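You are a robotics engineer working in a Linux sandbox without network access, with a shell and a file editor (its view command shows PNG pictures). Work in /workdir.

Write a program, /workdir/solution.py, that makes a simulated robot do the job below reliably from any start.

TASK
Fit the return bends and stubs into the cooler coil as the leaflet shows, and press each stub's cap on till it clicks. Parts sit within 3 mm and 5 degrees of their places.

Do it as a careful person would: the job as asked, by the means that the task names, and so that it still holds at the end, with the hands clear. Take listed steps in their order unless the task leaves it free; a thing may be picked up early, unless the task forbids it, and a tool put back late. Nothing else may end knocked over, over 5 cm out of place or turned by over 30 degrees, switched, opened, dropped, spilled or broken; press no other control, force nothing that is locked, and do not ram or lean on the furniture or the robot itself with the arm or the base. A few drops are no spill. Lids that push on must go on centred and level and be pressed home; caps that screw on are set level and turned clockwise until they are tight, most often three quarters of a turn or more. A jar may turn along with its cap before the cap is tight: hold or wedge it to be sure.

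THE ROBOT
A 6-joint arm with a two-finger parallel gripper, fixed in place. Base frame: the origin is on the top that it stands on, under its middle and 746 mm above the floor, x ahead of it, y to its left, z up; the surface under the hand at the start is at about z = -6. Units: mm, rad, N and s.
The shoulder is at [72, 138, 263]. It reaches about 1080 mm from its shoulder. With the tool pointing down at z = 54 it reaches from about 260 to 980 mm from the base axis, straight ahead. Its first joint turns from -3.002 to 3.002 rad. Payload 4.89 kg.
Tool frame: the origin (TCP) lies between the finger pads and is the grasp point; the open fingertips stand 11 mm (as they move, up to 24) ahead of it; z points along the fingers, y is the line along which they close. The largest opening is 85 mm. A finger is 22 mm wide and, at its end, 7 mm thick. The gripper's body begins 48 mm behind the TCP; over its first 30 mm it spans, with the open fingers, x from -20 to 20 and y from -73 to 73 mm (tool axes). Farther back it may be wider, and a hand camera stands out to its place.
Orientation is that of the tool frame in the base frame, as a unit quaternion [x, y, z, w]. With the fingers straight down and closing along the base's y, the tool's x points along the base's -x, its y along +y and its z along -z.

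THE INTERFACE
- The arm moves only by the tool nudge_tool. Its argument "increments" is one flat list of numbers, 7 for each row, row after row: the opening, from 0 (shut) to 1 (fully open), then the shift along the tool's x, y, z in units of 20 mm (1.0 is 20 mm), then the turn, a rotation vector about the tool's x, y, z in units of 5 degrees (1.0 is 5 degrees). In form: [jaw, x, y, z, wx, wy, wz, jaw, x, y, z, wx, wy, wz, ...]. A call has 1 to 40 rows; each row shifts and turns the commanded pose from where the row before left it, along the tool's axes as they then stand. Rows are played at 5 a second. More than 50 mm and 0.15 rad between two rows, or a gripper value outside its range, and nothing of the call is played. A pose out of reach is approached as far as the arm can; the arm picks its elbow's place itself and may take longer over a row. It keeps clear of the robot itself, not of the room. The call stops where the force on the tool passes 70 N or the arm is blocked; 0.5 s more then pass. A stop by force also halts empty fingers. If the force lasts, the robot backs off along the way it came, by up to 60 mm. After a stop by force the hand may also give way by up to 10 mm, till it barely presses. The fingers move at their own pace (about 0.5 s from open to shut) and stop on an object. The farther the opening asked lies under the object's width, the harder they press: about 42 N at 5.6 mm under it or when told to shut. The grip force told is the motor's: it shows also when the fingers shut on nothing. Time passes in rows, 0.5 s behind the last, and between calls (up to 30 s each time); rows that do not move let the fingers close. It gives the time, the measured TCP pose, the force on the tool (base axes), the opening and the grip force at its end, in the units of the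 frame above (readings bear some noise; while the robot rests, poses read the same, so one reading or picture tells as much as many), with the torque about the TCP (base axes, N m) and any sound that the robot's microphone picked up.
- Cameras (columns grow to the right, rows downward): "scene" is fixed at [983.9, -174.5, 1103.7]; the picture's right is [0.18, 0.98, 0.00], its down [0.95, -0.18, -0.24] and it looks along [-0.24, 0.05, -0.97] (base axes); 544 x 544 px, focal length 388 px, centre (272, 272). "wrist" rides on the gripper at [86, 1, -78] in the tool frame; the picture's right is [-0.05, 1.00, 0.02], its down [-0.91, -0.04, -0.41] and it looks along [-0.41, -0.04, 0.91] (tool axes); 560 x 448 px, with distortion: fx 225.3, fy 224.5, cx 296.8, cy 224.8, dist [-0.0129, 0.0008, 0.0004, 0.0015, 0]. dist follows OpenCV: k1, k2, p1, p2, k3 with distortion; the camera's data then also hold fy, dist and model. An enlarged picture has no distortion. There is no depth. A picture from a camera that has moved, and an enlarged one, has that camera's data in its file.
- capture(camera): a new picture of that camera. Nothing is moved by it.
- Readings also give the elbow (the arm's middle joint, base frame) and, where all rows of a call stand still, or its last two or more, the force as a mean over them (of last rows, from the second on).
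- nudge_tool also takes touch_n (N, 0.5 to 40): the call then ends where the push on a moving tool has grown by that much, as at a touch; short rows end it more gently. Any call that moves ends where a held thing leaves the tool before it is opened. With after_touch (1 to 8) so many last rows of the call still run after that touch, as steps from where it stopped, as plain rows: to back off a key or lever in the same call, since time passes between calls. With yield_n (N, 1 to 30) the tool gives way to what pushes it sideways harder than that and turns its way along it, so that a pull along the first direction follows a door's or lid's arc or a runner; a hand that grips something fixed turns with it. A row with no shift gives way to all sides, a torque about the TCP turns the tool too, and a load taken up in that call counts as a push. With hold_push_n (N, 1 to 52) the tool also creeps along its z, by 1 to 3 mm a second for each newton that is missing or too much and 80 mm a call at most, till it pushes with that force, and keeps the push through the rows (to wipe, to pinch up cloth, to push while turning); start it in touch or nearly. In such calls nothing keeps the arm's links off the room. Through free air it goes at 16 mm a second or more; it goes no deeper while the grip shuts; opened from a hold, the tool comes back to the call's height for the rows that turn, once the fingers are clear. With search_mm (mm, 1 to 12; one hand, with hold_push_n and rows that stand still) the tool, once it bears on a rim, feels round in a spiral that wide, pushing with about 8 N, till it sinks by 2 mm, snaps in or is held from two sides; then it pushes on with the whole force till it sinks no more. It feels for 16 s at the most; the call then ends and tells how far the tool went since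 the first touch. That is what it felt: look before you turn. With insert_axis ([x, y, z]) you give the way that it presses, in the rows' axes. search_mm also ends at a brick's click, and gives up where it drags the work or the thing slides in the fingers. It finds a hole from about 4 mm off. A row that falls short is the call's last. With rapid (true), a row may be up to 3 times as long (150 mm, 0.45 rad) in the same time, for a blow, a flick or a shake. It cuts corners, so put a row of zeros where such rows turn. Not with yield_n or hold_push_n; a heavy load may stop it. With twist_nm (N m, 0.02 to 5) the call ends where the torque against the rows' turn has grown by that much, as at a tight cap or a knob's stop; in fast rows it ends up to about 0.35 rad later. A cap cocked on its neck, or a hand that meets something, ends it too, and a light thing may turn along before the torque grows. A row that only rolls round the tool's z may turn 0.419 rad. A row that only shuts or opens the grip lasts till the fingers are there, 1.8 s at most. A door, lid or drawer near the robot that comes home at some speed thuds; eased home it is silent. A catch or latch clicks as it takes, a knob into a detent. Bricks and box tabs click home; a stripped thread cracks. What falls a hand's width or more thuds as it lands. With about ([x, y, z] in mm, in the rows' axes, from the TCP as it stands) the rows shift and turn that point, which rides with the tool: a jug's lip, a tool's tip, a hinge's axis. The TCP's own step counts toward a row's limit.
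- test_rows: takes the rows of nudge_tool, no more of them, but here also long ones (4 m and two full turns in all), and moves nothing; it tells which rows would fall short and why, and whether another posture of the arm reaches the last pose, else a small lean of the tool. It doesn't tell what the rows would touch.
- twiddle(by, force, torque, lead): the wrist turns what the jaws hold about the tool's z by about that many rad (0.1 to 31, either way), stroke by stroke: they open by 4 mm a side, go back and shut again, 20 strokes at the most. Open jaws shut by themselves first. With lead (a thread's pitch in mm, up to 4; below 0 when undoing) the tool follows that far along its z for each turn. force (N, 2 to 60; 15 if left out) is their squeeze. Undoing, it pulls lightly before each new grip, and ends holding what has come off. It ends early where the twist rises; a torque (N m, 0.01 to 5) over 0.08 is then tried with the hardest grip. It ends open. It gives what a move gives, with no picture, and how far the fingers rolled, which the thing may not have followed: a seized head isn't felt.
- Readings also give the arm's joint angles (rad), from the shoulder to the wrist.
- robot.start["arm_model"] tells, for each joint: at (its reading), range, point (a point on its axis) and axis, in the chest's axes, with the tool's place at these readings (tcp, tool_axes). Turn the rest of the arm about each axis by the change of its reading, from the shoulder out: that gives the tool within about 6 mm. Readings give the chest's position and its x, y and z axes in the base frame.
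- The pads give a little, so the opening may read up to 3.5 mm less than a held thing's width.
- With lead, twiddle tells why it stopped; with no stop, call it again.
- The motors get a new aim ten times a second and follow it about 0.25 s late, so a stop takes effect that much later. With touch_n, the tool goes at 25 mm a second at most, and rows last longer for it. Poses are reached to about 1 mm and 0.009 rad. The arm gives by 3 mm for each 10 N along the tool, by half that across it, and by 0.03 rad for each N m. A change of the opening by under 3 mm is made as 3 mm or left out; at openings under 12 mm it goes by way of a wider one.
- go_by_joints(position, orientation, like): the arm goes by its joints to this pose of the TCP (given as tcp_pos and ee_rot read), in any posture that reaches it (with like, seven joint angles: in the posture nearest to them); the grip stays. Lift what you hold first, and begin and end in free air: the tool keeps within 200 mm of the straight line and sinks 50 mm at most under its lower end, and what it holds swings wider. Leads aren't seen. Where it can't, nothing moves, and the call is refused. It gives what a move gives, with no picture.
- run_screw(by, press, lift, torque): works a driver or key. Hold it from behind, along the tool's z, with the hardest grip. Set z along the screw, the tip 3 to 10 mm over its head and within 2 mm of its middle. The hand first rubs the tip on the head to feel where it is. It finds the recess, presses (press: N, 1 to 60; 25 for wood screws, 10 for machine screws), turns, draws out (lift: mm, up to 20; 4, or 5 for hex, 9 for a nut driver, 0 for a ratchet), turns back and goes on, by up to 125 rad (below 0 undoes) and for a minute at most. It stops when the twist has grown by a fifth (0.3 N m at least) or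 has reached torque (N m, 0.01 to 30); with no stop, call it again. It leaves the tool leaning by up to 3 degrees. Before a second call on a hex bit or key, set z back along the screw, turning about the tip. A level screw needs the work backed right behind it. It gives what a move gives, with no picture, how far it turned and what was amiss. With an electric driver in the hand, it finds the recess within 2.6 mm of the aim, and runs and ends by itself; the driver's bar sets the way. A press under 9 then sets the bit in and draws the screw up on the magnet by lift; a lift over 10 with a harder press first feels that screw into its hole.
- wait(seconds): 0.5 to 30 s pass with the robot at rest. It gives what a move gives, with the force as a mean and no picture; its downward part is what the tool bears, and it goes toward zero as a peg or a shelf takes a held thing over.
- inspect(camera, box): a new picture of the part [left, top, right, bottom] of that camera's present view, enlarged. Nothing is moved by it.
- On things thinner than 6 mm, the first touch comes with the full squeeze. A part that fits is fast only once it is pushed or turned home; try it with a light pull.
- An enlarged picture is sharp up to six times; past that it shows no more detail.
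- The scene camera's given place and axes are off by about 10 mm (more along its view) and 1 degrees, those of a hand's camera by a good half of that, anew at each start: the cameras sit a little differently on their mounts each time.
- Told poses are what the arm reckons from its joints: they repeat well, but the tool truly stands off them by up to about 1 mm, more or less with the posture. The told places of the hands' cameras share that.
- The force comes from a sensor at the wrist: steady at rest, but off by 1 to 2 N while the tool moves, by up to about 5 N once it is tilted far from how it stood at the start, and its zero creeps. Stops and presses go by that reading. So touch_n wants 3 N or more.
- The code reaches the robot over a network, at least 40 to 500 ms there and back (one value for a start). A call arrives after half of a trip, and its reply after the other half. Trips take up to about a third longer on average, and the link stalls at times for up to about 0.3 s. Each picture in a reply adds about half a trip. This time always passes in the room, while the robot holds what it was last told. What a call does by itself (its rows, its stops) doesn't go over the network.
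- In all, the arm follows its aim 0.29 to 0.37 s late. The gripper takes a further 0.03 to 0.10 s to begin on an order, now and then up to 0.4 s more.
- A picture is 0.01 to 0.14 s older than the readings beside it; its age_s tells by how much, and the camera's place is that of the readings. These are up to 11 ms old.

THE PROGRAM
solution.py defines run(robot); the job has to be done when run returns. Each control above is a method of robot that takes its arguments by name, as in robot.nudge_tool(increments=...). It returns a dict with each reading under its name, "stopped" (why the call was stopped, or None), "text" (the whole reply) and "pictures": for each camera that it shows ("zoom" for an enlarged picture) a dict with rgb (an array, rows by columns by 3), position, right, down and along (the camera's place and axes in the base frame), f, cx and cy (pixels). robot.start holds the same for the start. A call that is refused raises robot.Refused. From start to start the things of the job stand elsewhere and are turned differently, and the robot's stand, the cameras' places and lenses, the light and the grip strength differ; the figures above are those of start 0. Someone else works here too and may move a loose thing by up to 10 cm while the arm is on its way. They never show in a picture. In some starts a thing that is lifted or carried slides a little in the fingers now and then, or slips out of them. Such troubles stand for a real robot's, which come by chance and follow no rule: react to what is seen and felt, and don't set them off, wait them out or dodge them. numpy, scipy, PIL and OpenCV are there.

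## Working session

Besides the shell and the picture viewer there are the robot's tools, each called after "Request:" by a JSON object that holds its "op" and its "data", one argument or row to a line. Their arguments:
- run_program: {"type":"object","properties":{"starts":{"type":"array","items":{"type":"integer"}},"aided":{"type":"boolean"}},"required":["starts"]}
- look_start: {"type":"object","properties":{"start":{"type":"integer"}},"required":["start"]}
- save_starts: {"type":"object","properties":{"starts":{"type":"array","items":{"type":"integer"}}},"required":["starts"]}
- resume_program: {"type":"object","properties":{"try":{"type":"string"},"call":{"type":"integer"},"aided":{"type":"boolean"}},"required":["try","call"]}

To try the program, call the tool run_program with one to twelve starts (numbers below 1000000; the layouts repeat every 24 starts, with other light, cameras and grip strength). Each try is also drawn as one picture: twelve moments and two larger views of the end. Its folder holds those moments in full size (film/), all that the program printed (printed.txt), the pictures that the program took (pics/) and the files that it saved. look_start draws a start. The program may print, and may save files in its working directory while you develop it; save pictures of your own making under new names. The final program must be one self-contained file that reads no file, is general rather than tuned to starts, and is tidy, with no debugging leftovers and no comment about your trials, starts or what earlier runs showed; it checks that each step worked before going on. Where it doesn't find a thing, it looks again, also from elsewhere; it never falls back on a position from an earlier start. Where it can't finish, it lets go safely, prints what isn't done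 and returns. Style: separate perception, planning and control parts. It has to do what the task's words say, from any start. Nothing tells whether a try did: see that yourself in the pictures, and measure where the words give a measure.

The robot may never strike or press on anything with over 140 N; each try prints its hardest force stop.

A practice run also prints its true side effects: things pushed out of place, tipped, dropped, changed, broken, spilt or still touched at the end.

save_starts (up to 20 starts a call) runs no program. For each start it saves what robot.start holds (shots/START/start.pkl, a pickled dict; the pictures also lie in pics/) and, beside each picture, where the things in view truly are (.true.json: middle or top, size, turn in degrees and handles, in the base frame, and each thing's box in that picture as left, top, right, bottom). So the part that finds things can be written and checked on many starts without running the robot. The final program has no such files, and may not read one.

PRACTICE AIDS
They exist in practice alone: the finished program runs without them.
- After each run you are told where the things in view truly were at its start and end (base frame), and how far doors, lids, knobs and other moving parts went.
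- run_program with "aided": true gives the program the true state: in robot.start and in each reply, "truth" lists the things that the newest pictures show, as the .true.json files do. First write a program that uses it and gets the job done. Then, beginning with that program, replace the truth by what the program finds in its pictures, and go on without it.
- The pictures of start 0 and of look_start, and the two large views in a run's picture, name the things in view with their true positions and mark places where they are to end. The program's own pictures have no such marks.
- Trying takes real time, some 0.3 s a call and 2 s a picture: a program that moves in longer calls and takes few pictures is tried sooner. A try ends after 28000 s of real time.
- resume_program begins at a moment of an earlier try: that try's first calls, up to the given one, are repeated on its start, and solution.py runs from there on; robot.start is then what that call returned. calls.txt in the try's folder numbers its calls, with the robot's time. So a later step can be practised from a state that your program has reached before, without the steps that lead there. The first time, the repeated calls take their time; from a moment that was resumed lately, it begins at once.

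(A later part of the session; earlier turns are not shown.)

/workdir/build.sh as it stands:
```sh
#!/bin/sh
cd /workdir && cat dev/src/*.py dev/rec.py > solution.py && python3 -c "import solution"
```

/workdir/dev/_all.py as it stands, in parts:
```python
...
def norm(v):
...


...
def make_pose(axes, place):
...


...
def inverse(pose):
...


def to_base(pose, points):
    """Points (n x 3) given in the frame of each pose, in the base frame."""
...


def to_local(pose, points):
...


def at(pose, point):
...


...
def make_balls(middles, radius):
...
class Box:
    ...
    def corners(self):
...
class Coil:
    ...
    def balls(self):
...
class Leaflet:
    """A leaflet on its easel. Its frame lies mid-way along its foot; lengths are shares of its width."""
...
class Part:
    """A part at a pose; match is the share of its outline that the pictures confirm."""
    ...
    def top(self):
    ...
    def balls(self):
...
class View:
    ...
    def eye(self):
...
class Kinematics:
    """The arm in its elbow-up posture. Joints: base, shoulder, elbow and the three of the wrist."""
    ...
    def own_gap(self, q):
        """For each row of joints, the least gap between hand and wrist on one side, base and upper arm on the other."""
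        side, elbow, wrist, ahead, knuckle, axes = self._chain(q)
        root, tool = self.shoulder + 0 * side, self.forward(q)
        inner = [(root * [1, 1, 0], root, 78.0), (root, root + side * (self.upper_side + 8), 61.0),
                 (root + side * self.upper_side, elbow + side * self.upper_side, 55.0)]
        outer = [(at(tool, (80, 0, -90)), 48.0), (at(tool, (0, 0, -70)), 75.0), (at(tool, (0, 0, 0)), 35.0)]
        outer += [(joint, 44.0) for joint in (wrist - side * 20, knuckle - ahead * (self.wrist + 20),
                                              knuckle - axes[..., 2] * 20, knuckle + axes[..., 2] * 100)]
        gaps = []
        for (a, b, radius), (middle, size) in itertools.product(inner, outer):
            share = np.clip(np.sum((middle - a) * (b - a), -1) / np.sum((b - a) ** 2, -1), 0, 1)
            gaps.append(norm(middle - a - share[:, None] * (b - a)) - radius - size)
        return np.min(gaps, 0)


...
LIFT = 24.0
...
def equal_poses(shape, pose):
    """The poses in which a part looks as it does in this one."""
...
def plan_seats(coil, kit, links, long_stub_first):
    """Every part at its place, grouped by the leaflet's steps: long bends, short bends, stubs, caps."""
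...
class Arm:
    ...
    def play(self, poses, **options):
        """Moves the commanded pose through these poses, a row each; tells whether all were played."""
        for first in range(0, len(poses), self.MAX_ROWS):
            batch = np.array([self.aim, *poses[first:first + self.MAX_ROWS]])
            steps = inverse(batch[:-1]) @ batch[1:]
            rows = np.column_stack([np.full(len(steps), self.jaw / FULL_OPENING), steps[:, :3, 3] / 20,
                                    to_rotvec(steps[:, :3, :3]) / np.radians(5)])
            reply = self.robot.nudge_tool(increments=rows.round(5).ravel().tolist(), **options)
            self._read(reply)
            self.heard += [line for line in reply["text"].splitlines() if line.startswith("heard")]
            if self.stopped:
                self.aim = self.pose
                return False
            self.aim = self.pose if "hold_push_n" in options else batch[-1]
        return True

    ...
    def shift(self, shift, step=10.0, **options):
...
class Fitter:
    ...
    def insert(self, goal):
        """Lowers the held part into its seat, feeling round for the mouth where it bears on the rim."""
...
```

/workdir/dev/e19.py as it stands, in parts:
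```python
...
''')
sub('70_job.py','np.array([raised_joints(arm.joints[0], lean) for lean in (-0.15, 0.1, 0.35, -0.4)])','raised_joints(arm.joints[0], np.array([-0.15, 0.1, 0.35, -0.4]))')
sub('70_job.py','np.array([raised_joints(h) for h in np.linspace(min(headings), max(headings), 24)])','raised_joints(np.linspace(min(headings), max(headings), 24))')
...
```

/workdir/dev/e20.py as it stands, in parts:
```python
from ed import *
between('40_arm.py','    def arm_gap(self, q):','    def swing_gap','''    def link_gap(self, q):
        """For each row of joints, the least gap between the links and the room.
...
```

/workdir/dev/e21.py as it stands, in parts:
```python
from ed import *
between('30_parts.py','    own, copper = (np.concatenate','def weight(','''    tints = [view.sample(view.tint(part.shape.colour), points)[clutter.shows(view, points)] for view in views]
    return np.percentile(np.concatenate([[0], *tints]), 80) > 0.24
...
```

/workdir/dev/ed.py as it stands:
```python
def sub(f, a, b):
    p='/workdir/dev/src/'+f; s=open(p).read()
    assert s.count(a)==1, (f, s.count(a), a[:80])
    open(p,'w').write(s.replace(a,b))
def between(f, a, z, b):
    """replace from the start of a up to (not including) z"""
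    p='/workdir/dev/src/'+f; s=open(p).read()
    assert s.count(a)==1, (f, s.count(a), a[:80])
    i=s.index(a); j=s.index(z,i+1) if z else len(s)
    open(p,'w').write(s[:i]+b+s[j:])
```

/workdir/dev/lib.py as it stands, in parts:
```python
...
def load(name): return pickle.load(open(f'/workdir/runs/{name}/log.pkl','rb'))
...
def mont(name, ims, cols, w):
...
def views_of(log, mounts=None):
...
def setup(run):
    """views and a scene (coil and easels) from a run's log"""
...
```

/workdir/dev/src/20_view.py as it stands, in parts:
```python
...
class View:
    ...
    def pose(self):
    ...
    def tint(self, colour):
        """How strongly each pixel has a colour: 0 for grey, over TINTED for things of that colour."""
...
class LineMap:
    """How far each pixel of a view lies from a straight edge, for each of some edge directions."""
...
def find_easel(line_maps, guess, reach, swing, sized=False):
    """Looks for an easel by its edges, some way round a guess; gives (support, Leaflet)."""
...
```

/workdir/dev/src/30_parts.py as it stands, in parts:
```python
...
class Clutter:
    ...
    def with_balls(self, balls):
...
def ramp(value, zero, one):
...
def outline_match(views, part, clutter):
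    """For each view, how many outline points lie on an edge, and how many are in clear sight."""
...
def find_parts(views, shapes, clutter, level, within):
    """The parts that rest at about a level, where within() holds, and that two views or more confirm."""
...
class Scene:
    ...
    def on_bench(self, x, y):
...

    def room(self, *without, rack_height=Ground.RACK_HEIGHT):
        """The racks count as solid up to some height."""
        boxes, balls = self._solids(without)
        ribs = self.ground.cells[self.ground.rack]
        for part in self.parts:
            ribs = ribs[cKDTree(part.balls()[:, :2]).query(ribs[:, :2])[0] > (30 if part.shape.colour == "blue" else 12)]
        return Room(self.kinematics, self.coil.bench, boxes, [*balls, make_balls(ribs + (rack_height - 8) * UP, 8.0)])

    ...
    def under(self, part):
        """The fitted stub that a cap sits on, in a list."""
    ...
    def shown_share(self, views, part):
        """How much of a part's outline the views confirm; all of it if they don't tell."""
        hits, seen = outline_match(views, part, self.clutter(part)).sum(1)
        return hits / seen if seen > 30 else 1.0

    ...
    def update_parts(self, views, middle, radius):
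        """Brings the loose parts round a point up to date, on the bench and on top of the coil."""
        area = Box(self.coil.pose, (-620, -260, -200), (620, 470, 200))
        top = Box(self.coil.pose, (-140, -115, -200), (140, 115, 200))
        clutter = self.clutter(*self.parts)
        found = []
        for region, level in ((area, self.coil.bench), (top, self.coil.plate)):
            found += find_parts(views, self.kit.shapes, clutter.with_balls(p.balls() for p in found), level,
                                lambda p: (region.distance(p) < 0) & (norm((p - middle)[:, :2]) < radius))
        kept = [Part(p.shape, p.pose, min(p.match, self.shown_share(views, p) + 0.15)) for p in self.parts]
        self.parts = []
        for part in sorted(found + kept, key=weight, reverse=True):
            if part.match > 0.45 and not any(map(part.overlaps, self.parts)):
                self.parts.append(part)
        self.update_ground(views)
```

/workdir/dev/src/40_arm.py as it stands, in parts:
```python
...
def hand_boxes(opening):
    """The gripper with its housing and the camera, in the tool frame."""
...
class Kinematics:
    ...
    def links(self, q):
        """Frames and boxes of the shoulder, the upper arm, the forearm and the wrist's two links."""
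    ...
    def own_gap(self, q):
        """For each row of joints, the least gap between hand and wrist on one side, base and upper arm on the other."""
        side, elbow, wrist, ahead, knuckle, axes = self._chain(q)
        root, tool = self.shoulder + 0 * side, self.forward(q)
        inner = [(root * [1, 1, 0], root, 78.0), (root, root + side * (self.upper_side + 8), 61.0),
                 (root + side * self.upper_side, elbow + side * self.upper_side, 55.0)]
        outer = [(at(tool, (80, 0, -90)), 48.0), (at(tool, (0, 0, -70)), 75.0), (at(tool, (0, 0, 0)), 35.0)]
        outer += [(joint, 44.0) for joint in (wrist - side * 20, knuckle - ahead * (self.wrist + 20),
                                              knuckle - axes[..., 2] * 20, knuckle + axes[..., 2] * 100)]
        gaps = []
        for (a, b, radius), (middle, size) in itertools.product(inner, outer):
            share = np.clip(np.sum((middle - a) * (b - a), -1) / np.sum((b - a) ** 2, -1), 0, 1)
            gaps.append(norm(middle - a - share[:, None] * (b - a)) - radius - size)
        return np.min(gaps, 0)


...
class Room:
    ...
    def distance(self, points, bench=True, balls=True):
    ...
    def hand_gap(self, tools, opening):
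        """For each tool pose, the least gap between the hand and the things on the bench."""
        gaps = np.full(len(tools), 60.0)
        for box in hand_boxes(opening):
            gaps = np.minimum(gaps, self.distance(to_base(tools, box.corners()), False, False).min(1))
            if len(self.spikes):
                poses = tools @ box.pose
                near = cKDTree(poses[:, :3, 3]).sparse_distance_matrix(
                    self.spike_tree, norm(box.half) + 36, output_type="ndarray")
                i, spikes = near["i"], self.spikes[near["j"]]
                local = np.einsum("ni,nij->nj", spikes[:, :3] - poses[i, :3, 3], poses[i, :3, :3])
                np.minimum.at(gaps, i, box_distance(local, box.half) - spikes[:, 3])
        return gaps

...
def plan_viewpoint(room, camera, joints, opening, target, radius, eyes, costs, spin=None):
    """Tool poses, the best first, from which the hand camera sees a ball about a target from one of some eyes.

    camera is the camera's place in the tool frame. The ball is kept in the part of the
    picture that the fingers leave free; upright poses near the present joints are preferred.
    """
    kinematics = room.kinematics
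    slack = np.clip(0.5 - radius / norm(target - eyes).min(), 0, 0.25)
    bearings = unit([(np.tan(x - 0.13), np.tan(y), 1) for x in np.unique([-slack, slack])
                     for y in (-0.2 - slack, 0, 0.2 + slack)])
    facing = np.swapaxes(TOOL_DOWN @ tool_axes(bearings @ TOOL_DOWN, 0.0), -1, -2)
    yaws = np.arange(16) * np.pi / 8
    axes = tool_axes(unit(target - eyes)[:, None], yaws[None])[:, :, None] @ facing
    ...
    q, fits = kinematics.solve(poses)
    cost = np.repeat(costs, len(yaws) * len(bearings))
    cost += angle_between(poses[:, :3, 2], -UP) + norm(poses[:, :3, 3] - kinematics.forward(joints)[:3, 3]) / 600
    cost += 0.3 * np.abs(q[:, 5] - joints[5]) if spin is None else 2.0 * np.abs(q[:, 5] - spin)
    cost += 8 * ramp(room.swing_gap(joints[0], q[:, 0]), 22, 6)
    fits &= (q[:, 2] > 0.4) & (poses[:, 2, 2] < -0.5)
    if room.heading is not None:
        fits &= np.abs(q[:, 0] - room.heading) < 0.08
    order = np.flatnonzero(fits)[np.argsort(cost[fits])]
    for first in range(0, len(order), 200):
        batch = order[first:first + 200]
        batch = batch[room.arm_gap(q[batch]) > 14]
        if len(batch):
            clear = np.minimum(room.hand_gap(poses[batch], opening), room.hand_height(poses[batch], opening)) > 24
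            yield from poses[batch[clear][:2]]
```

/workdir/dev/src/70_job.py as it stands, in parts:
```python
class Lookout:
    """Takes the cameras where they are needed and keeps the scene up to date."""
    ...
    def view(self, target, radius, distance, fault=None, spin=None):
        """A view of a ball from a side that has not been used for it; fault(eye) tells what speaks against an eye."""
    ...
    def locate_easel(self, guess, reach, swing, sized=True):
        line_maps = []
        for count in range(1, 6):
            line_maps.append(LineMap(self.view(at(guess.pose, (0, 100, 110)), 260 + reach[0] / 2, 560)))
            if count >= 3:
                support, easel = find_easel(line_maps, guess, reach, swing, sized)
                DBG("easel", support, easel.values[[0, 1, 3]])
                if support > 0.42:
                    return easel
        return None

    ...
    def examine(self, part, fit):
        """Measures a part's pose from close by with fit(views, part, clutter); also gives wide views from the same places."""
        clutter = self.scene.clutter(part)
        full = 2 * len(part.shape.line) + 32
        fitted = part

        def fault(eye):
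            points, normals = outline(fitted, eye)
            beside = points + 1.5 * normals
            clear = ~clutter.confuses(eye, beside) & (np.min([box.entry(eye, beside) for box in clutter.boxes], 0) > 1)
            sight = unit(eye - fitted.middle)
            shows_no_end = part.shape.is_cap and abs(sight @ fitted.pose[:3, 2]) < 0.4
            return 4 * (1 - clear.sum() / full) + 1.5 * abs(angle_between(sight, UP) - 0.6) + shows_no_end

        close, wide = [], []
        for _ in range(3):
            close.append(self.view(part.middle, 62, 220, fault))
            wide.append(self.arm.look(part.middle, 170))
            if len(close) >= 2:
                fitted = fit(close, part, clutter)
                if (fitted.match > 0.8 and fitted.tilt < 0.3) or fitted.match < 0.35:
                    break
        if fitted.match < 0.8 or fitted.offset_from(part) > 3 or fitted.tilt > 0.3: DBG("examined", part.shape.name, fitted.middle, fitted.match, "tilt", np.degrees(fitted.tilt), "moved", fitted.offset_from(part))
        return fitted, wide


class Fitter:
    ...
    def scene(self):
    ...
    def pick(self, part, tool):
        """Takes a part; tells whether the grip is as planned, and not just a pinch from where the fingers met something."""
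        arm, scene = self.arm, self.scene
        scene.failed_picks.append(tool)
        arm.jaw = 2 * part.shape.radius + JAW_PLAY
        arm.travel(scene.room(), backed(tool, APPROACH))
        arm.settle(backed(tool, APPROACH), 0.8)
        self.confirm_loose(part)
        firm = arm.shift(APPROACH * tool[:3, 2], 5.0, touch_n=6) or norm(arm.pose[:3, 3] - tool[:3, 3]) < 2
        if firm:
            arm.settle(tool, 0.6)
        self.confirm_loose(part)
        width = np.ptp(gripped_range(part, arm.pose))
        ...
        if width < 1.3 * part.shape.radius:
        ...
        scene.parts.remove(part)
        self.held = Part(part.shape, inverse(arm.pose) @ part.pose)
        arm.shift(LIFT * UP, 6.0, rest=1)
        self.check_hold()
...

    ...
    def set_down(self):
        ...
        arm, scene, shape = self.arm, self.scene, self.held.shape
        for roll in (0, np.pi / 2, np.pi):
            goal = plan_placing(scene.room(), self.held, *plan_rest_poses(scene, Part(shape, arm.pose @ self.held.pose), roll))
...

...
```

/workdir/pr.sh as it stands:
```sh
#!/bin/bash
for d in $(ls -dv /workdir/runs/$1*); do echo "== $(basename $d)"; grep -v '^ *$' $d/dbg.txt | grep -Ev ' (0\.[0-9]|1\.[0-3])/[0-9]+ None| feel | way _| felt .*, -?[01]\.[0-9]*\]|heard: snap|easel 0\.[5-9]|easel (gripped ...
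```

```bash
cd /workdir; cat dev/t8.py dev/t9.py; python dev/t8.py 022_start117 799 853; python dev/t9.py 022_start117 842 856; grep -A3 "^#801 \|^#841" runs/022_start117/dbg.txt | grep plan; sed -n '70,200p' <(./pr.sh 022_start116 200) | grep -v "337\|338\|336\|344" | head -50
```

```text
import sys; sys.path.insert(0,'/workdir/dev')
from lib import *
log=load(sys.argv[1]); a,b=int(sys.argv[2]),int(sys.argv[3])
V=views_of(log)
ks=[k for k in V if a<=k<=b]
for i in range(a,b+1):
    n,kw,o=log[i]
    if n=='inspect': print(i,'tcp',V[i].tool[:3,3],'z',V[i].tool[:3,2],'op',V[i].opening,truth_near(o,V[i].tool[:3,3],60))
mont('seq',[V[k].rgb for k in ks],len(ks) if len(ks)<7 else (len(ks)+1)//2,260)
import sys; sys.path.insert(0,'/workdir/dev')
from lib import *
log=load(sys.argv[1]); a,b=int(sys.argv[2]),int(sys.argv[3])
for i in range(a,b+1):
    n,kw,o=log[i]
    if n!='inspect':
        R=Rotation.from_quat(o['ee_rot']).as_matrix()
        print(i,len(kw['increments'])//7,{k:v for k,v in kw.items() if k not in('increments','insert_axis')},o['tcp_pos'],R[:,1],'F',o['contact_force'],'T',o['wrist_torque'],o['opening'],(o['stopped'] or '')[:60])
800 tcp [613.2 122.5 114.8] z [ 0.14  0.05 -0.99] op 0.0 []
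801 tcp [613.2 122.5 114.8] z [ 0.14  0.05 -0.99] op 0.0 []
804 tcp [651.9  46.4  63.4] z [ 0.49  0.13 -0.86] op 32.8 []
806 tcp [673.9  52.6  25. ] z [ 0.49  0.13 -0.86] op 32.8 [('blue stub cap', [684, 55, 7], -77.0, 90)]
809 tcp [673.8  52.5  49. ] z [ 0.49  0.13 -0.86] op 19.5 [('blue stub cap', [684, 56, 32], -77.0, 90)]
812 tcp [ 852.6 -162.8  196.6] z [ 0.24  0.83 -0.5 ] op 19.5 [('blue stub cap', [857, -144, 187], 177.0, 1)]
815 tcp [577.7 -23.   47.7] z [ 0.46 -0.17 -0.87] op 19.5 [('blue stub cap', [587, -26, 30], -112.0, 89)]
823 tcp [ 821.9 -224.3  325.9] z [ 0.01 -0.05 -1.  ] op 33.3 []
826 tcp [ 915.8 -112.3  324.8] z [ 0.01 -0.35 -0.94] op 33.3 []
829 tcp [ 793.2 -342.8  271.2] z [ 0.19  0.32 -0.93] op 33.3 []
832 tcp [ 602.6 -112.3  121.7] z [ 0.05 -0.01 -1.  ] op 33.3 []
833 tcp [ 602.6 -112.3  121.7] z [ 0.05 -0.01 -1.  ] op 33.3 []
836 tcp [498.7   2.4 109.7] z [ 0.09 -0.12 -0.99] op 33.3 []
837 tcp [498.7   2.4 109.7] z [ 0.09 -0.12 -0.99] op 33.3 []
840 tcp [ 481.6 -164.3   54. ] z [ 0.32  0.34 -0.89] op 33.3 []
841 tcp [ 481.6 -164.3   54. ] z [ 0.32  0.34 -0.89] op 33.3 []
844 tcp [558.7  -8.4  63.2] z [ 0.45 -0.26 -0.86] op 33.3 []
847 tcp [579.1 -20.4  25.1] z [ 0.45 -0.26 -0.86] op 33.3 [('blue stub cap', [587, -25, 7], -112.0, 90)]
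850 tcp [578.5 -20.1  49. ] z [ 0.45 -0.26 -0.86] op 20.0 [('blue stub cap', [586, -25, 31], -112.0, 90)]
853 tcp [ 855.6 -163.9  197.3] z [ 0.16  0.85 -0.5 ] op 20.0 [('blue stub cap', [859, -145, 188], 178.0, 1)]
842 16 {} [559.6, -9.5, 63.2] [ 0.38  0.92 -0.08] F [-1.6, 1.1, -1.2] T [-0.23, -0.3, 0.0] 33.3 
843 1 {} [558.7, -8.4, 63.2] [ 0.39  0.92 -0.08] F [-1.2, 0.9, -1.6] T [-0.2, -0.27, -0.02] 33.3 
845 10 {'touch_n': 6} [579.1, -20.5, 25.1] [ 0.39  0.92 -0.08] F [-1.9, 1.3, -0.6] T [-0.22, -0.3, -0.02] 33.3 
846 1 {} [579.1, -20.4, 25.1] [ 0.39  0.92 -0.08] F [-1.9, 1.4, -0.6] T [-0.23, -0.29, -0.03] 33.3 
848 2 {} [579.1, -20.5, 25.2] [ 0.38  0.92 -0.08] F [-1.9, 0.9, -0.8] T [-0.21, -0.33, 0.0] 20.0 
849 6 {} [578.5, -20.1, 49.0] [ 0.38  0.92 -0.08] F [-1.6, 1.6, -1.6] T [-0.28, -0.31, -0.06] 20.0 
851 28 {} [855.5, -164.0, 197.5] [ 0.98 -0.18  0.  ] F [1.9, -0.2, 1.6] T [-0.23, 0.13, 0.16] 20.0 
852 1 {} [855.6, -163.9, 197.3] [ 0.98 -0.18  0.  ] F [2.1, -0.3, 1.7] T [-0.23, 0.15, 0.18] 20.0 
854 40 {'touch_n': 3} [855.3, -163.7, 178.5] [ 0.98 -0.18  0.  ] F [1.5, -0.7, 3.5] T [-0.25, 0.14, 0.12] 20.0 stopped in row 12: the force on the tool changed by as much 
855 2 {} [855.3, -163.6, 178.5] [ 0.98 -0.18  0.  ] F [1.8, -0.6, 2.3] T [-0.26, 0.15, 0.15] 32.5 
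856 5 {} [848.1, -202.1, 201.2] [ 0.98 -0.18  0.  ] F [2.5, 0.1, 1.9] T [-0.28, 0.21, 0.21] 32.5 
#801 plan blue cap [684, 55, 7] 1.2/30 None
#841 plan blue cap [588, -25, 7] 1.3/30 None
#1048 examined short bend [450.08, -588.31, 3.8] 0.97 tilt 90.73 moved 2.28
#1048 plan short bend [450, -588, 3] 7.3/30 3.6/30
#1065 set down [210.36, -443.95, 3.49]
#1150 examined short bend [210.46, -443.31, 3.64] 0.98 tilt 91.17 moved 1.05
#1150 plan short bend [210, -443, 3] 7.3/30 3.3/30
#1165 set down [209.45, -444.64, 3.32]
#1179 examined short bend [209.18, -444.35, 3.87] 0.97 tilt 91.05 moved 1.17
#1179 plan short bend [209, -444, 3] 7.2/30 3.3/30
#1191 set down [209.57, -443.21, 3.87]
#1205 examined short bend [209.46, -443.23, 4.12] 0.98 tilt 90.69 moved 0.7
#1205 plan short bend [209, -443, 4] 7.2/30 3.3/30
#1218 set down [209.61, -443.39, 4.17]
#1232 examined short bend [209.42, -442.49, 3.81] 0.97 tilt 90.07 moved 1.14
#1232 plan short bend [209, -442, 3] 7.2/30 3.3/30
#1245 set down [210.23, -443.67, 4.33]
#1259 examined short bend [209.69, -443.34, 4.12] 0.97 tilt 90.7 moved 1.22
#1259 plan short bend [209, -443, 4] 7.4/38 3.2/38
#1272 set down [209.14, -444.19, 23.27]
#1362 examined short stub [857.16, -162.54, 27.66] 0.84 tilt 3.09 moved 4.69
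#1399 examined long stub [971.96, -43.62, 42.58] 0.85 tilt 0.27 moved 3.45
#1435 examined blue cap [822.19, 33.45, 3.01] 0.92 tilt 3.76 moved 3.44
#1468 examined blue cap [819.39, -214.3, 156.92] 0.7 tilt 0.26 moved 0.56
All parts are fitted.
```

View /workdir/v/seq.png

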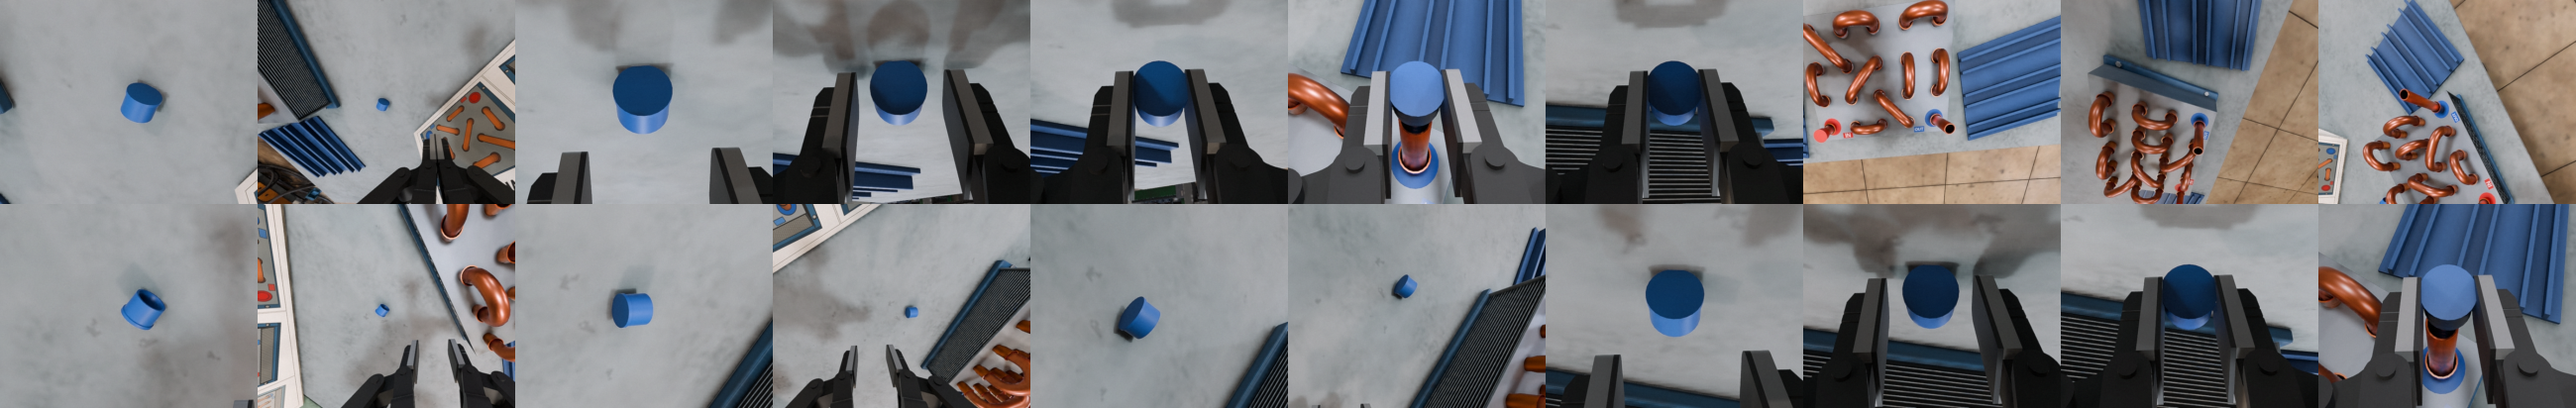

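```bash
cd /workdir; sed -n '/^class LineMap/,$p' dev/src/20_view.py; cat > dev/t27.py <<'EOF'
from lib import *
ims=[]
for run,ks in (('022_start104',(35,38,41,44)),('022_start116',(35,38,41,44)),('022_start114',(35,38,41,44))):
    log=V=None; log=load(run); V=views_of(log[:60]); ims+=[V[k].rgb for k in ks]
mont('a',ims,4,400)
EOF
cd dev; python t27.py; cd ..;  python dev/t9.py 022_start118 168 174; python -c "
import sys; sys.path.insert(0,'dev')
from lib import *
l=load('022_start118'); print(l[171][2]['text'], l[169][2]['joint angles'])"
```

```text
class LineMap:
    """How far each pixel of a view lies from a straight edge, for each of some edge directions."""

    DIRECTIONS = 24

    def __init__(self, view):
        self.view = view
        drawn = np.ones((self.DIRECTIONS, *view.rgb.shape[:2]), np.uint8)
        detector = cv2.createLineSegmentDetector(quant=1.0)
        for channel in (0, 1):
            lines = detector.detect(cv2.GaussianBlur(view.rgb[..., channel], (0, 0), 0.7).astype(np.uint8))[0]
            for a, b in np.zeros((0, 2, 2)) if lines is None else lines.reshape(-1, 2, 2):
                if norm(b - a) > 22:
                    for k in self.direction(b - a, np.array([0.0, 1.0])):
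                        cv2.line(drawn[k], (a * 8).astype(int).tolist(), (b * 8).astype(int).tolist(), 0, shift=3)
        self.distances = np.array([cv2.distanceTransform(d, cv2.DIST_L2, 3) for d in drawn])

    def direction(self, run, rounding=0.5):
        return np.floor(np.arctan2(run[..., 1], run[..., 0]) / np.pi * self.DIRECTIONS + rounding).astype(int) % self.DIRECTIONS

    def support(self, edges, tolerance):
        """For points along straight edges, how near (0 to 1) a like edge lies, and whether they are in view."""
        pixels = self.view.project(edges)
        seen = self.view.contains(pixels, 2)
        columns, rows = np.moveaxis(np.where(seen[..., None], pixels + 0.5, 0).astype(int), -1, 0)
        direction = self.direction(pixels[..., -1:, :] - pixels[..., :1, :])
        distance = self.distances[direction, rows, columns] * self.view.pixel_size(edges)
        return seen / (1 + (distance / tolerance) ** 2) ** 2, seen


def easel_edges(count):
    """Points along the edges of an easel of width 1, and the side (-1 front, 1 back, 0 both) that shows each."""
    top = Leaflet.LENGTH * np.array([np.sin(Leaflet.LEAN), np.cos(Leaflet.LEAN)])
    foot, rear = (0.007, 0.012), (Leaflet.DEPTH - 0.004, 0.004)
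    edges = [((-0.5, *end), (0.5, *end), side) for end, side in ((top, 0), (foot, -1), (rear, 1))]
    edges += [((x, *foot), (x, *end), side) for x in (-0.5, 0.5) for end, side in ((top, 0), (rear, 1))]
    return np.array([np.linspace(a, b, count + 2)[1:-1] for a, b, _ in edges]), np.array([e[2] for e in edges])


def easel_support(line_maps, values, tolerance, count):
    """For rows of (x, y, z, yaw, width), the share of an easel's edges that the views show."""
    edges, sides = easel_edges(count)
    poses = make_pose(turn(2, values[:, 3]) * values[:, 4, None, None], values[:, :3])
    points = to_base(poses, edges.reshape(-1, 3)).reshape(len(values), *edges.shape)
    back = turn(2, values[:, 3]) @ [0, np.cos(Leaflet.LEAN), -np.sin(Leaflet.LEAN)]
    hits, tries = 0.0, 3.0 * count
    for line_map in line_maps:
        side = np.sign(np.sum((line_map.view.eye - values[:, :3]) * back, 1))
        shown = np.where(sides * side[:, None] < 0, 0.0, 1.0)
        support, seen = line_map.support(points, tolerance)
        hits += (support.sum(-1) * shown).sum(1)
        tries += (seen.sum(-1) * shown).sum(1)
    return hits / tries


def refine_easel(line_maps, values, step, spreads):
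    """Climbs to the best supported easel near some values; spreads tell which of them may change."""
    random = np.random.default_rng(0)
    for size in np.geomspace(step, 0.8, 10):
        tries = values + size * random.normal(size=(120, 5)) * spreads * (random.random((120, 5)) < 0.6)
        tries[0] = values
        values = tries[easel_support(line_maps, tries, 3.0 + size, 10).argmax()]
    return easel_support(line_maps, values[None], 6.0, 16)[0], Leaflet(*values)


def find_easel(line_maps, guess, reach, swing, sized=False):
    """Looks for an easel by its edges, some way round a guess; gives (support, Leaflet)."""
    widths = guess.width * np.array([1.0] if sized else [0.95, 1.0, 1.05])
    offsets = level_grid(*(np.arange(-r, r + 1, 12.0) for r in reach), 0).reshape(-1, 3)
    places = to_base(guess.pose, offsets + [0, guess.width / 4, 0])
    found = []
    for yaw, width in itertools.product(guess.values[3] + np.arange(-swing, swing + 0.01, 0.06), widths):
        values = np.column_stack([places - turn(2, yaw)[:, 1] * width / 4, np.tile([yaw, width], (len(places), 1))])
        support = easel_support(line_maps, values, 14.0, 4)
        found.append((support.max(), values[support.argmax()]))
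    spreads = np.array([1, 1, 0, 0.004, 0] if sized else [1, 1, 0.3, 0.004, 1])
    starts = sorted(found, key=lambda f: -f[0])[:6]
    return max((refine_easel(line_maps, values, 8.0, spreads) for _, values in starts), key=lambda f: f[0])


168 18 {} [298.2, 129.1, 308.2] [-0.7  -0.7   0.13] F [0.2, 0.2, -0.2] T [-0.04, 0.03, 0.0] 50.2 
169 1 {} [298.5, 129.2, 308.3] [-0.7  -0.7   0.14] F [0.0, 0.5, -0.3] T [-0.08, 0.01, 0.01] 50.2 
171 16 {} [247.9, -13.7, 300.3] [-0.86  0.28  0.42] F [0.4, 1.4, 0.5] T [-0.23, 0.05, 0.02] 50.2 
172 4 {} [247.9, -13.5, 300.3] [-0.86  0.28  0.42] F [0.3, 1.5, 0.4] T [-0.25, 0.05, 0.02] 50.2 
173 21 {} [204.3, -253.9, 326.7] [0.9  0.43 0.08] F [0.4, 1.3, 1.0] T [-0.29, 0.03, 0.01] 50.2 
174 1 {} [204.5, -253.8, 326.8] [0.9  0.43 0.08] F [0.5, 1.4, 1.0] T [-0.29, 0.04, 0.03] 50.2 
time: 263.9
tcp_pos: [247.9, -13.7, 300.3]
ee_rot: [-0.527, 0.799, 0.287, 0.037]
contact_force: [0.4, 1.4, 0.5]
wrist_torque: [-0.23, 0.05, 0.02]
opening: 50.2
gripper_force: 0.0
joint angles: [-0.997, -0.553, 0.0, 2.297, 1.161, 1.503, -2.182]
elbow: [-55.1, 191.0, 624.8]
out of reach, approached as far as the arm can: row 14 (row 14: the arm would meet the robot's body; short by 11.0 mm and 0.07 rad)
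joints allow a turn about the tool's z of: [0.524, -0.873]
chest position: [-0.0, 0.1, 263.0]
chest axes: [[1.0, -0.0001, 0.0], [0.0001, 1.0, 0.0], [0.0, 0.0, 1.0]] [-0.056, -0.469, 0.0, 2.234, 1.518, 1.536, -2.402]
```

View /workdir/v/a.png

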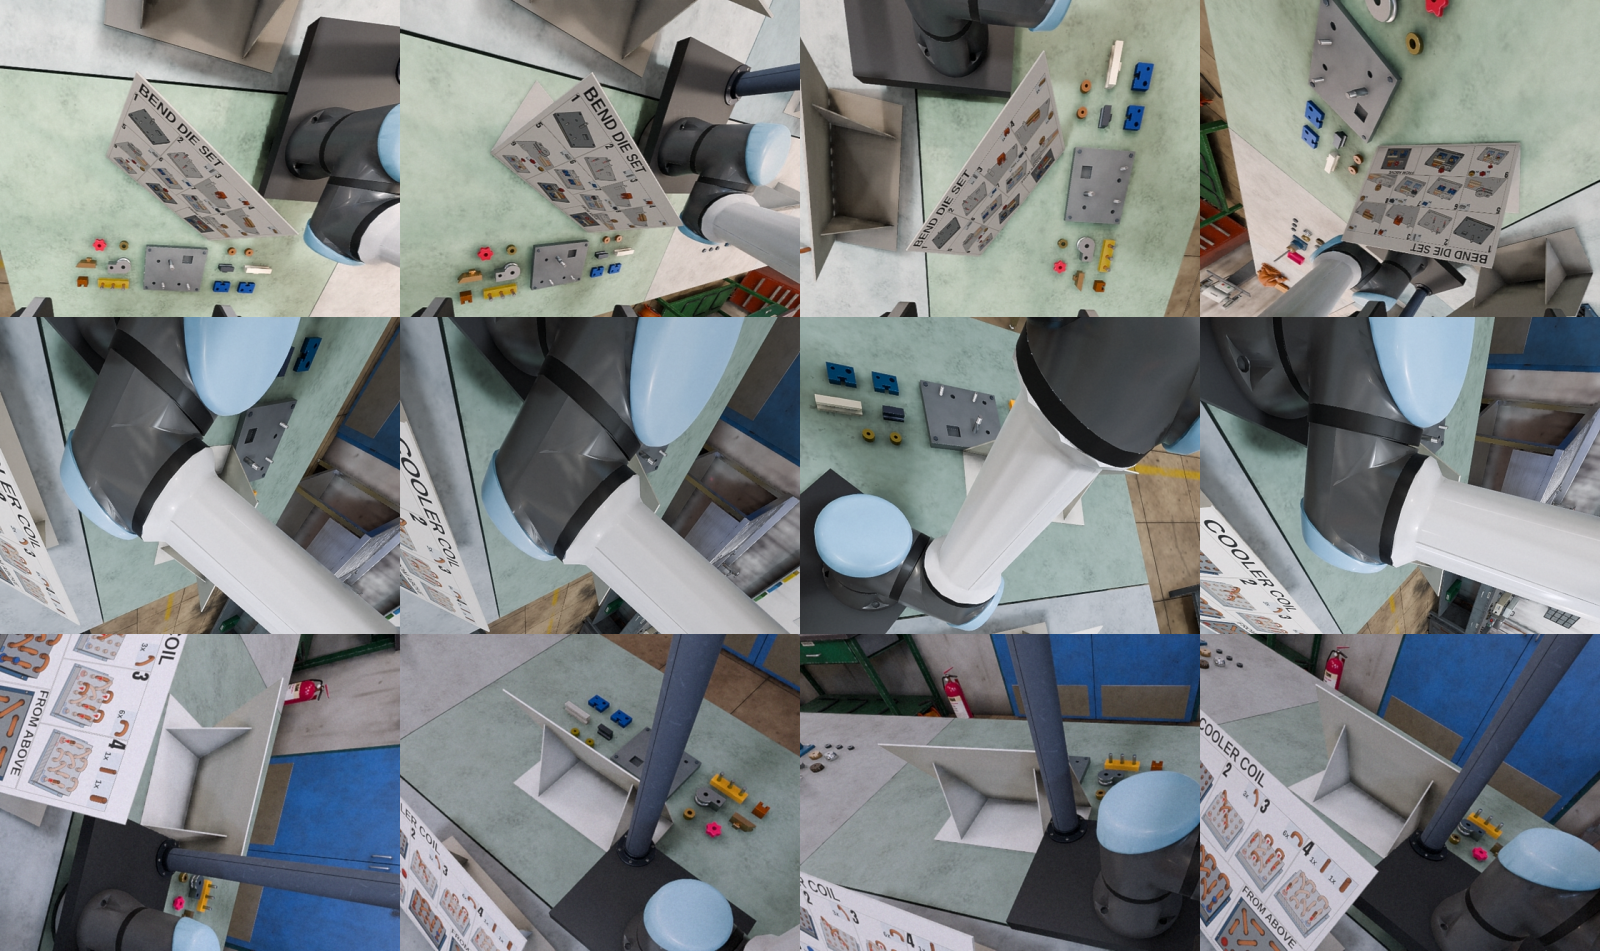

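```bash
cd /workdir/dev; cat > e22.py <<'EOF'
from ed import *
sub('20_view.py','''        for channel in (0, 1):
            lines = detector.detect(cv2.GaussianBlur(view.rgb[..., channel], (0, 0), 0.7).astype(np.uint8))[0]
''','''        for image in (view.rgb[..., 0], view.rgb[..., 1], np.clip(128 + 220 * view.tint("copper"), 0, 255)):
            lines = detector.detect(cv2.GaussianBlur(image, (0, 0), 0.7).astype(np.uint8))[0]
''')
sub('40_arm.py','''    order = np.flatnonzero(fits)[np.argsort(cost[fits])]
    for first in range(0, len(order), 200):''','''    frames, upper_arm = kinematics.links(q[fits])[1]
    sights = to_local(frames, np.linspace(at(poses[fits], camera), target, 10, axis=1))
    order = np.flatnonzero(fits)[np.argsort(cost[fits] + 5 * ramp(upper_arm.distance(sights).min(1), radius / 3, 0))]
    for first in range(0, len(order), 200):''')
sub('40_arm.py','''    picture that the fingers leave free; upright poses near the present joints are preferred.''','''    picture that the fingers leave free. Upright poses near the present joints are preferred,
    from which the arm does not hide the ball.''')
sub('70_job.py','if support > 0.42:','if support > (0.42 if count < 5 else 0.34):')
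sub('40_arm.py','''        for box in hand_boxes(opening):
            gaps = np.minimum(gaps, self.distance(to_base(tools, box.corners()), False, False).min(1))''','''        for index, box in enumerate(hand_boxes(opening)):
            gaps = np.minimum(gaps, self.distance(to_base(tools, box.corners()), bench=index > 7, balls=False).min(1))''')
sub('40_arm.py','the least gap between the hand and the things on the bench.','the least gap between the hand and the room; for the fingers, the bench does not count.')
sub('30_parts.py','''    def room(self, *without, rack''','''    def clutter_round(self, part):
        """What spoils the sight of one part; a blue one does not show against a rack behind it."""
        cells = self.ground.cells
        behind = self.ground.rack & (norm(cells - part.middle) > 60) & (part.shape.colour == "blue")
        return self.clutter(part).with_balls([make_balls(cells[behind], 9.0)])

    def room(self, *without, rack''')
sub('30_parts.py','outline_match(views, part, self.clutter(part))','outline_match(views, part, self.clutter_round(part))')
sub('70_job.py','''        clutter = self.scene.clutter(part)
        full''','''        clutter = self.scene.clutter_round(part)
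        full''')
sub('70_job.py','''        clutter = self.scene.clutter(part)
        count''','''        clutter = self.scene.clutter_round(part)
        count''')
between('30_parts.py','        """Brings the loose parts round a point up to date','        kept = [','''        """Brings the loose parts round a point up to date: on the bench, on top of the coil, and on its bare stubs."""
        regions = [(Box(self.coil.pose, (-620, -260, -200), (620, 470, 200)), self.coil.bench, self.kit.shapes),
                   (Box(self.coil.pose, (-140, -115, -200), (140, 115, 200)), self.coil.plate, self.kit.shapes)]
        capped = [stub for part in self.seated.values() for stub in self.under(part)]
        regions += [(Box(stub.pose, (-12, -12, 0), (12, 12, 200)), stub.top[2] - 9, [self.kit.red_cap, self.kit.blue_cap])
                    for stub in self.seated.values() if stub.shape.is_stub and stub not in capped]
        clutter = self.clutter(*self.parts)
        found = []
        for region, level, shapes in regions:
            found += find_parts(views, shapes, clutter.with_balls(p.balls() for p in found), level,
                                lambda p: (region.distance(p) < 0) & (norm((p - middle)[:, :2]) < radius))
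''')
sub('70_job.py','for roll in (0, np.pi / 2, np.pi):','for roll in (0, 0.1, -0.1, np.pi / 2, np.pi / 2 + 0.15, np.pi / 2 - 0.15, np.pi):')
sub('70_job.py','''        self.held = Part(part.shape, inverse(arm.pose) @ part.pose)
        arm.shift(LIFT''','''        self.held = Part(part.shape, inverse(arm.pose) @ part.pose)
        arm.shift(LIFT''')
sub('70_job.py','''        scene.failed_picks.append(tool)
''','''        scene.failed_picks.append(tool)
        part.pose = max(equal_poses(part.shape, part.pose), key=lambda pose: pose[:3, 0] @ tool[:3, 1])
''')
EOF
python e22.py; cat > t27.py <<'EOF'
from lib import *
import time
for run in sys.argv[1:]:
    log=V=None; log,V,sc=setup(run); txt=open(f'/workdir/runs/{run}/dbg.txt').read(); out=[]; w=420
    for n,(ks,((x,y,yaw),reach,swing)) in enumerate(zip(((26,29,32),(35,38,41)),Lookout.EASEL_PLACES)):
        k=int(re.findall(r'#(\d+) easel',txt)[0])-32
        s,e=find_easel([LineMap(V[i+k]) for i in ks],Leaflet(*sc.on_bench(x,y),sc.coil.values[3]+yaw,w),reach,swing,n>0); w=e.width; out.append((round(float(s),2),e.values[[0,1,3]].round(1).tolist()))
        far=Leaflet(*sc.on_bench(x+500,y),sc.coil.values[3]+yaw,w); out.append(round(float(find_easel([LineMap(V[i+k]) for i in ks],Leaflet(*e.middle,e.values[3]+1.6,w),(100,100),0.6,True)[0]),2))
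    print(run,re.findall(r'easel (0\.\d+)',txt)[:2],out,flush=True)
    if '117' in run:
        print(sc.kinematics.own_gap(np.array([[-0.997, -0.553, 2.297, 1.161, 1.503, -2.182]])))
        steps=plan_seats(sc.coil,sc.kit,*pickle.load(open('scenes/3.pkl','rb'))['leaf']); sc.seated={s:s for st in steps for s in st if s.shape.colour!='blue'}
        for k,n in((865,3),(913,16),(961,16)):
            sc.parts=[]; t=time.time(); sc.update_parts([V[i] for i in V if i<=k][-n:],sc.on_bench(0,0),np.inf); print([(p.shape.name,p.middle,p.match,p.tilt) for p in sc.parts],time.time()-t)
EOF
OMP_NUM_THREADS=1 python t27.py 022_start104 022_start114 022_start99 022_start118 022_start110 022_start117
```

```text
022_start104 ['0.5', '0.42'] [(0.59, [348.6, -372.6, -0.1]), 0.16, (0.63, [409.7, 181.3, 2.5]), 0.17]
022_start114 ['0.75', '0.41'] [(0.74, [360.1, -391.4, 1.5]), 0.14, (0.51, [-277.4, -377.4, 4.7]), 0.18]
022_start99 ['0.73', '0.42'] [(0.73, [416.2, -296.0, 1.5]), 0.14, (0.48, [-238.2, -452.4, 4.6]), 0.22]
022_start118 ['0.61', '0.52'] [(0.62, [560.5, -75.4, 0.7]), 0.1, (0.65, [172.7, 385.1, 4.1]), 0.16]
022_start110 ['0.55', '0.5'] [(0.66, [551.0, -165.4, 0.7]), 0.16, (0.68, [197.3, 337.8, 3.8]), 0.14]
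022_start117 ['0.76', '0.61'] [(0.78, [531.1, -26.0, 0.9]), 0.15, (0.71, [103.0, 531.2, 3.9]), 0.1]
[23.56]
[('blue cap', array([ 859.16, -144.15,  164.67]), np.float64(0.6571428571428571), np.float64(1.570669119023649))] 3.8977410793304443
[('blue cap', array([ 861.49, -144.69,  163.38]), np.float64(0.5147058823529411), np.float64(1.570731633019965))] 19.286808252334595
[('blue cap', array([ 857.64, -144.83,  165.11]), np.float64(0.5952380952380952), np.float64(0.000845459433570325))] 21.3569176197052
```

```bash
cd /workdir/dev; cat > t28.py <<'EOF'
from lib import *
import inspect as I, textwrap, _all as M
src=textwrap.dedent(I.getsource(Kinematics.own_gap)).replace('return np.min(gaps, 0)','return np.array(gaps)'); exec(src,M.__dict__); og=M.own_gap
Q=[];B=[]
for d in sorted(glob.glob('/workdir/runs/02*')):
    log=None; log=load(os.path.basename(d)); K=Kinematics(log[0][2])
    for n,kw,o in log:
        if n=='nudge_tool':
            q=np.array(o['joint angles'])[K.JOINTS]
            (B if "robot's body" in o['text'] or 'itself' in o['text'] else Q).append(q)
print(og(K,np.array(Q)).min(1).reshape(3,-1).round())
for b in B: g=og(K,b[None]).reshape(3,-1); print(b,np.argwhere(g<45).tolist(),g[g<45])
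EOF
python t28.py
```

```text
[[ 82.  59.  49. 107. 129. 208. 145.]
 [ 84.  64.  51. 127. 108. 194. 150.]
 [ 89.  56.  32. 165.  92. 128. 156.]]
[-1.   -0.55  2.3   1.16  1.5  -2.18] [[1, 1], [1, 2], [2, 2]] [43.61 23.61 30.17]
[-0.99 -0.55  2.3   1.16  1.5  -2.18] [[1, 1], [1, 2], [2, 2]] [43.61 23.61 30.17]
```

```bash
cd /workdir/dev; cat > e23.py <<'EOF'
from ed import *
sub('40_arm.py','(at(tool, (0, 0, 0)), 35.0)','(at(tool, (0, 0, 0)), 52.0)')
sub('30_parts.py','''        kept = [Part(p.shape''','''        for cap in filter(self.under, found):
            cap.pose = make_pose(np.eye(3), cap.middle - cap.shape.middle)
        kept = [Part(p.shape''')
EOF
python e23.py; cd ..; ./build.sh; cd dev; python -c "import lib"; (OMP_NUM_THREADS=1 timeout 500 python mock.py 8 20 > m1.txt 2>&1) & (OMP_NUM_THREADS=1 timeout 500 python mock.py 16 3 > m2.txt 2>&1); wait; cat m1.txt m2.txt; rm -rf ../runs/020*
```

```text
== 8 w413 723s cpu46 SHIFT1 [ 147.7 -102.9   -0. ]p | plan long bend [ 486 -735   25] 2.0/23 1.7/15 | plan short bend [-122 -624   25] 1.3/38 1.2/38 | plan short bend [ -14 -464   25] 2.0/30 1.0/30 | All parts are fitted.
== 20 w392 729s cpu63 plan short bend [ 654 -390   22] 1.6/15 1.4/23 | plan short bend [ 567 -204   22] None None | SHIFT0 [ 10.6 101.   -0.7]g | plan short bend [ 567 -204   22] 6.7/38 3.3/38 | All parts are fitted.
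== 16 w440 743s cpu36 plan long bend [1027  187   23] None None | SHIFT0 [-21.2  14.1  -0.3]g | plan short bend [ 194 -127   23] 2.7/52 1.5/45 | All parts are fitted.
== 3 w436 793s cpu45 boxed in red cap | plan red cap [ 526 -310    1] None 0.5/7 | plan long bend [ 798 -401   19] 2.0/15 1.9/15 | plan short bend [ 741 -792   20] None None | SHIFT0 [ -39.9 -236.7    0.4]g | plan short bend [ 741 -792   20] 1.9/38 1.5/37 | All parts are fitted.
```

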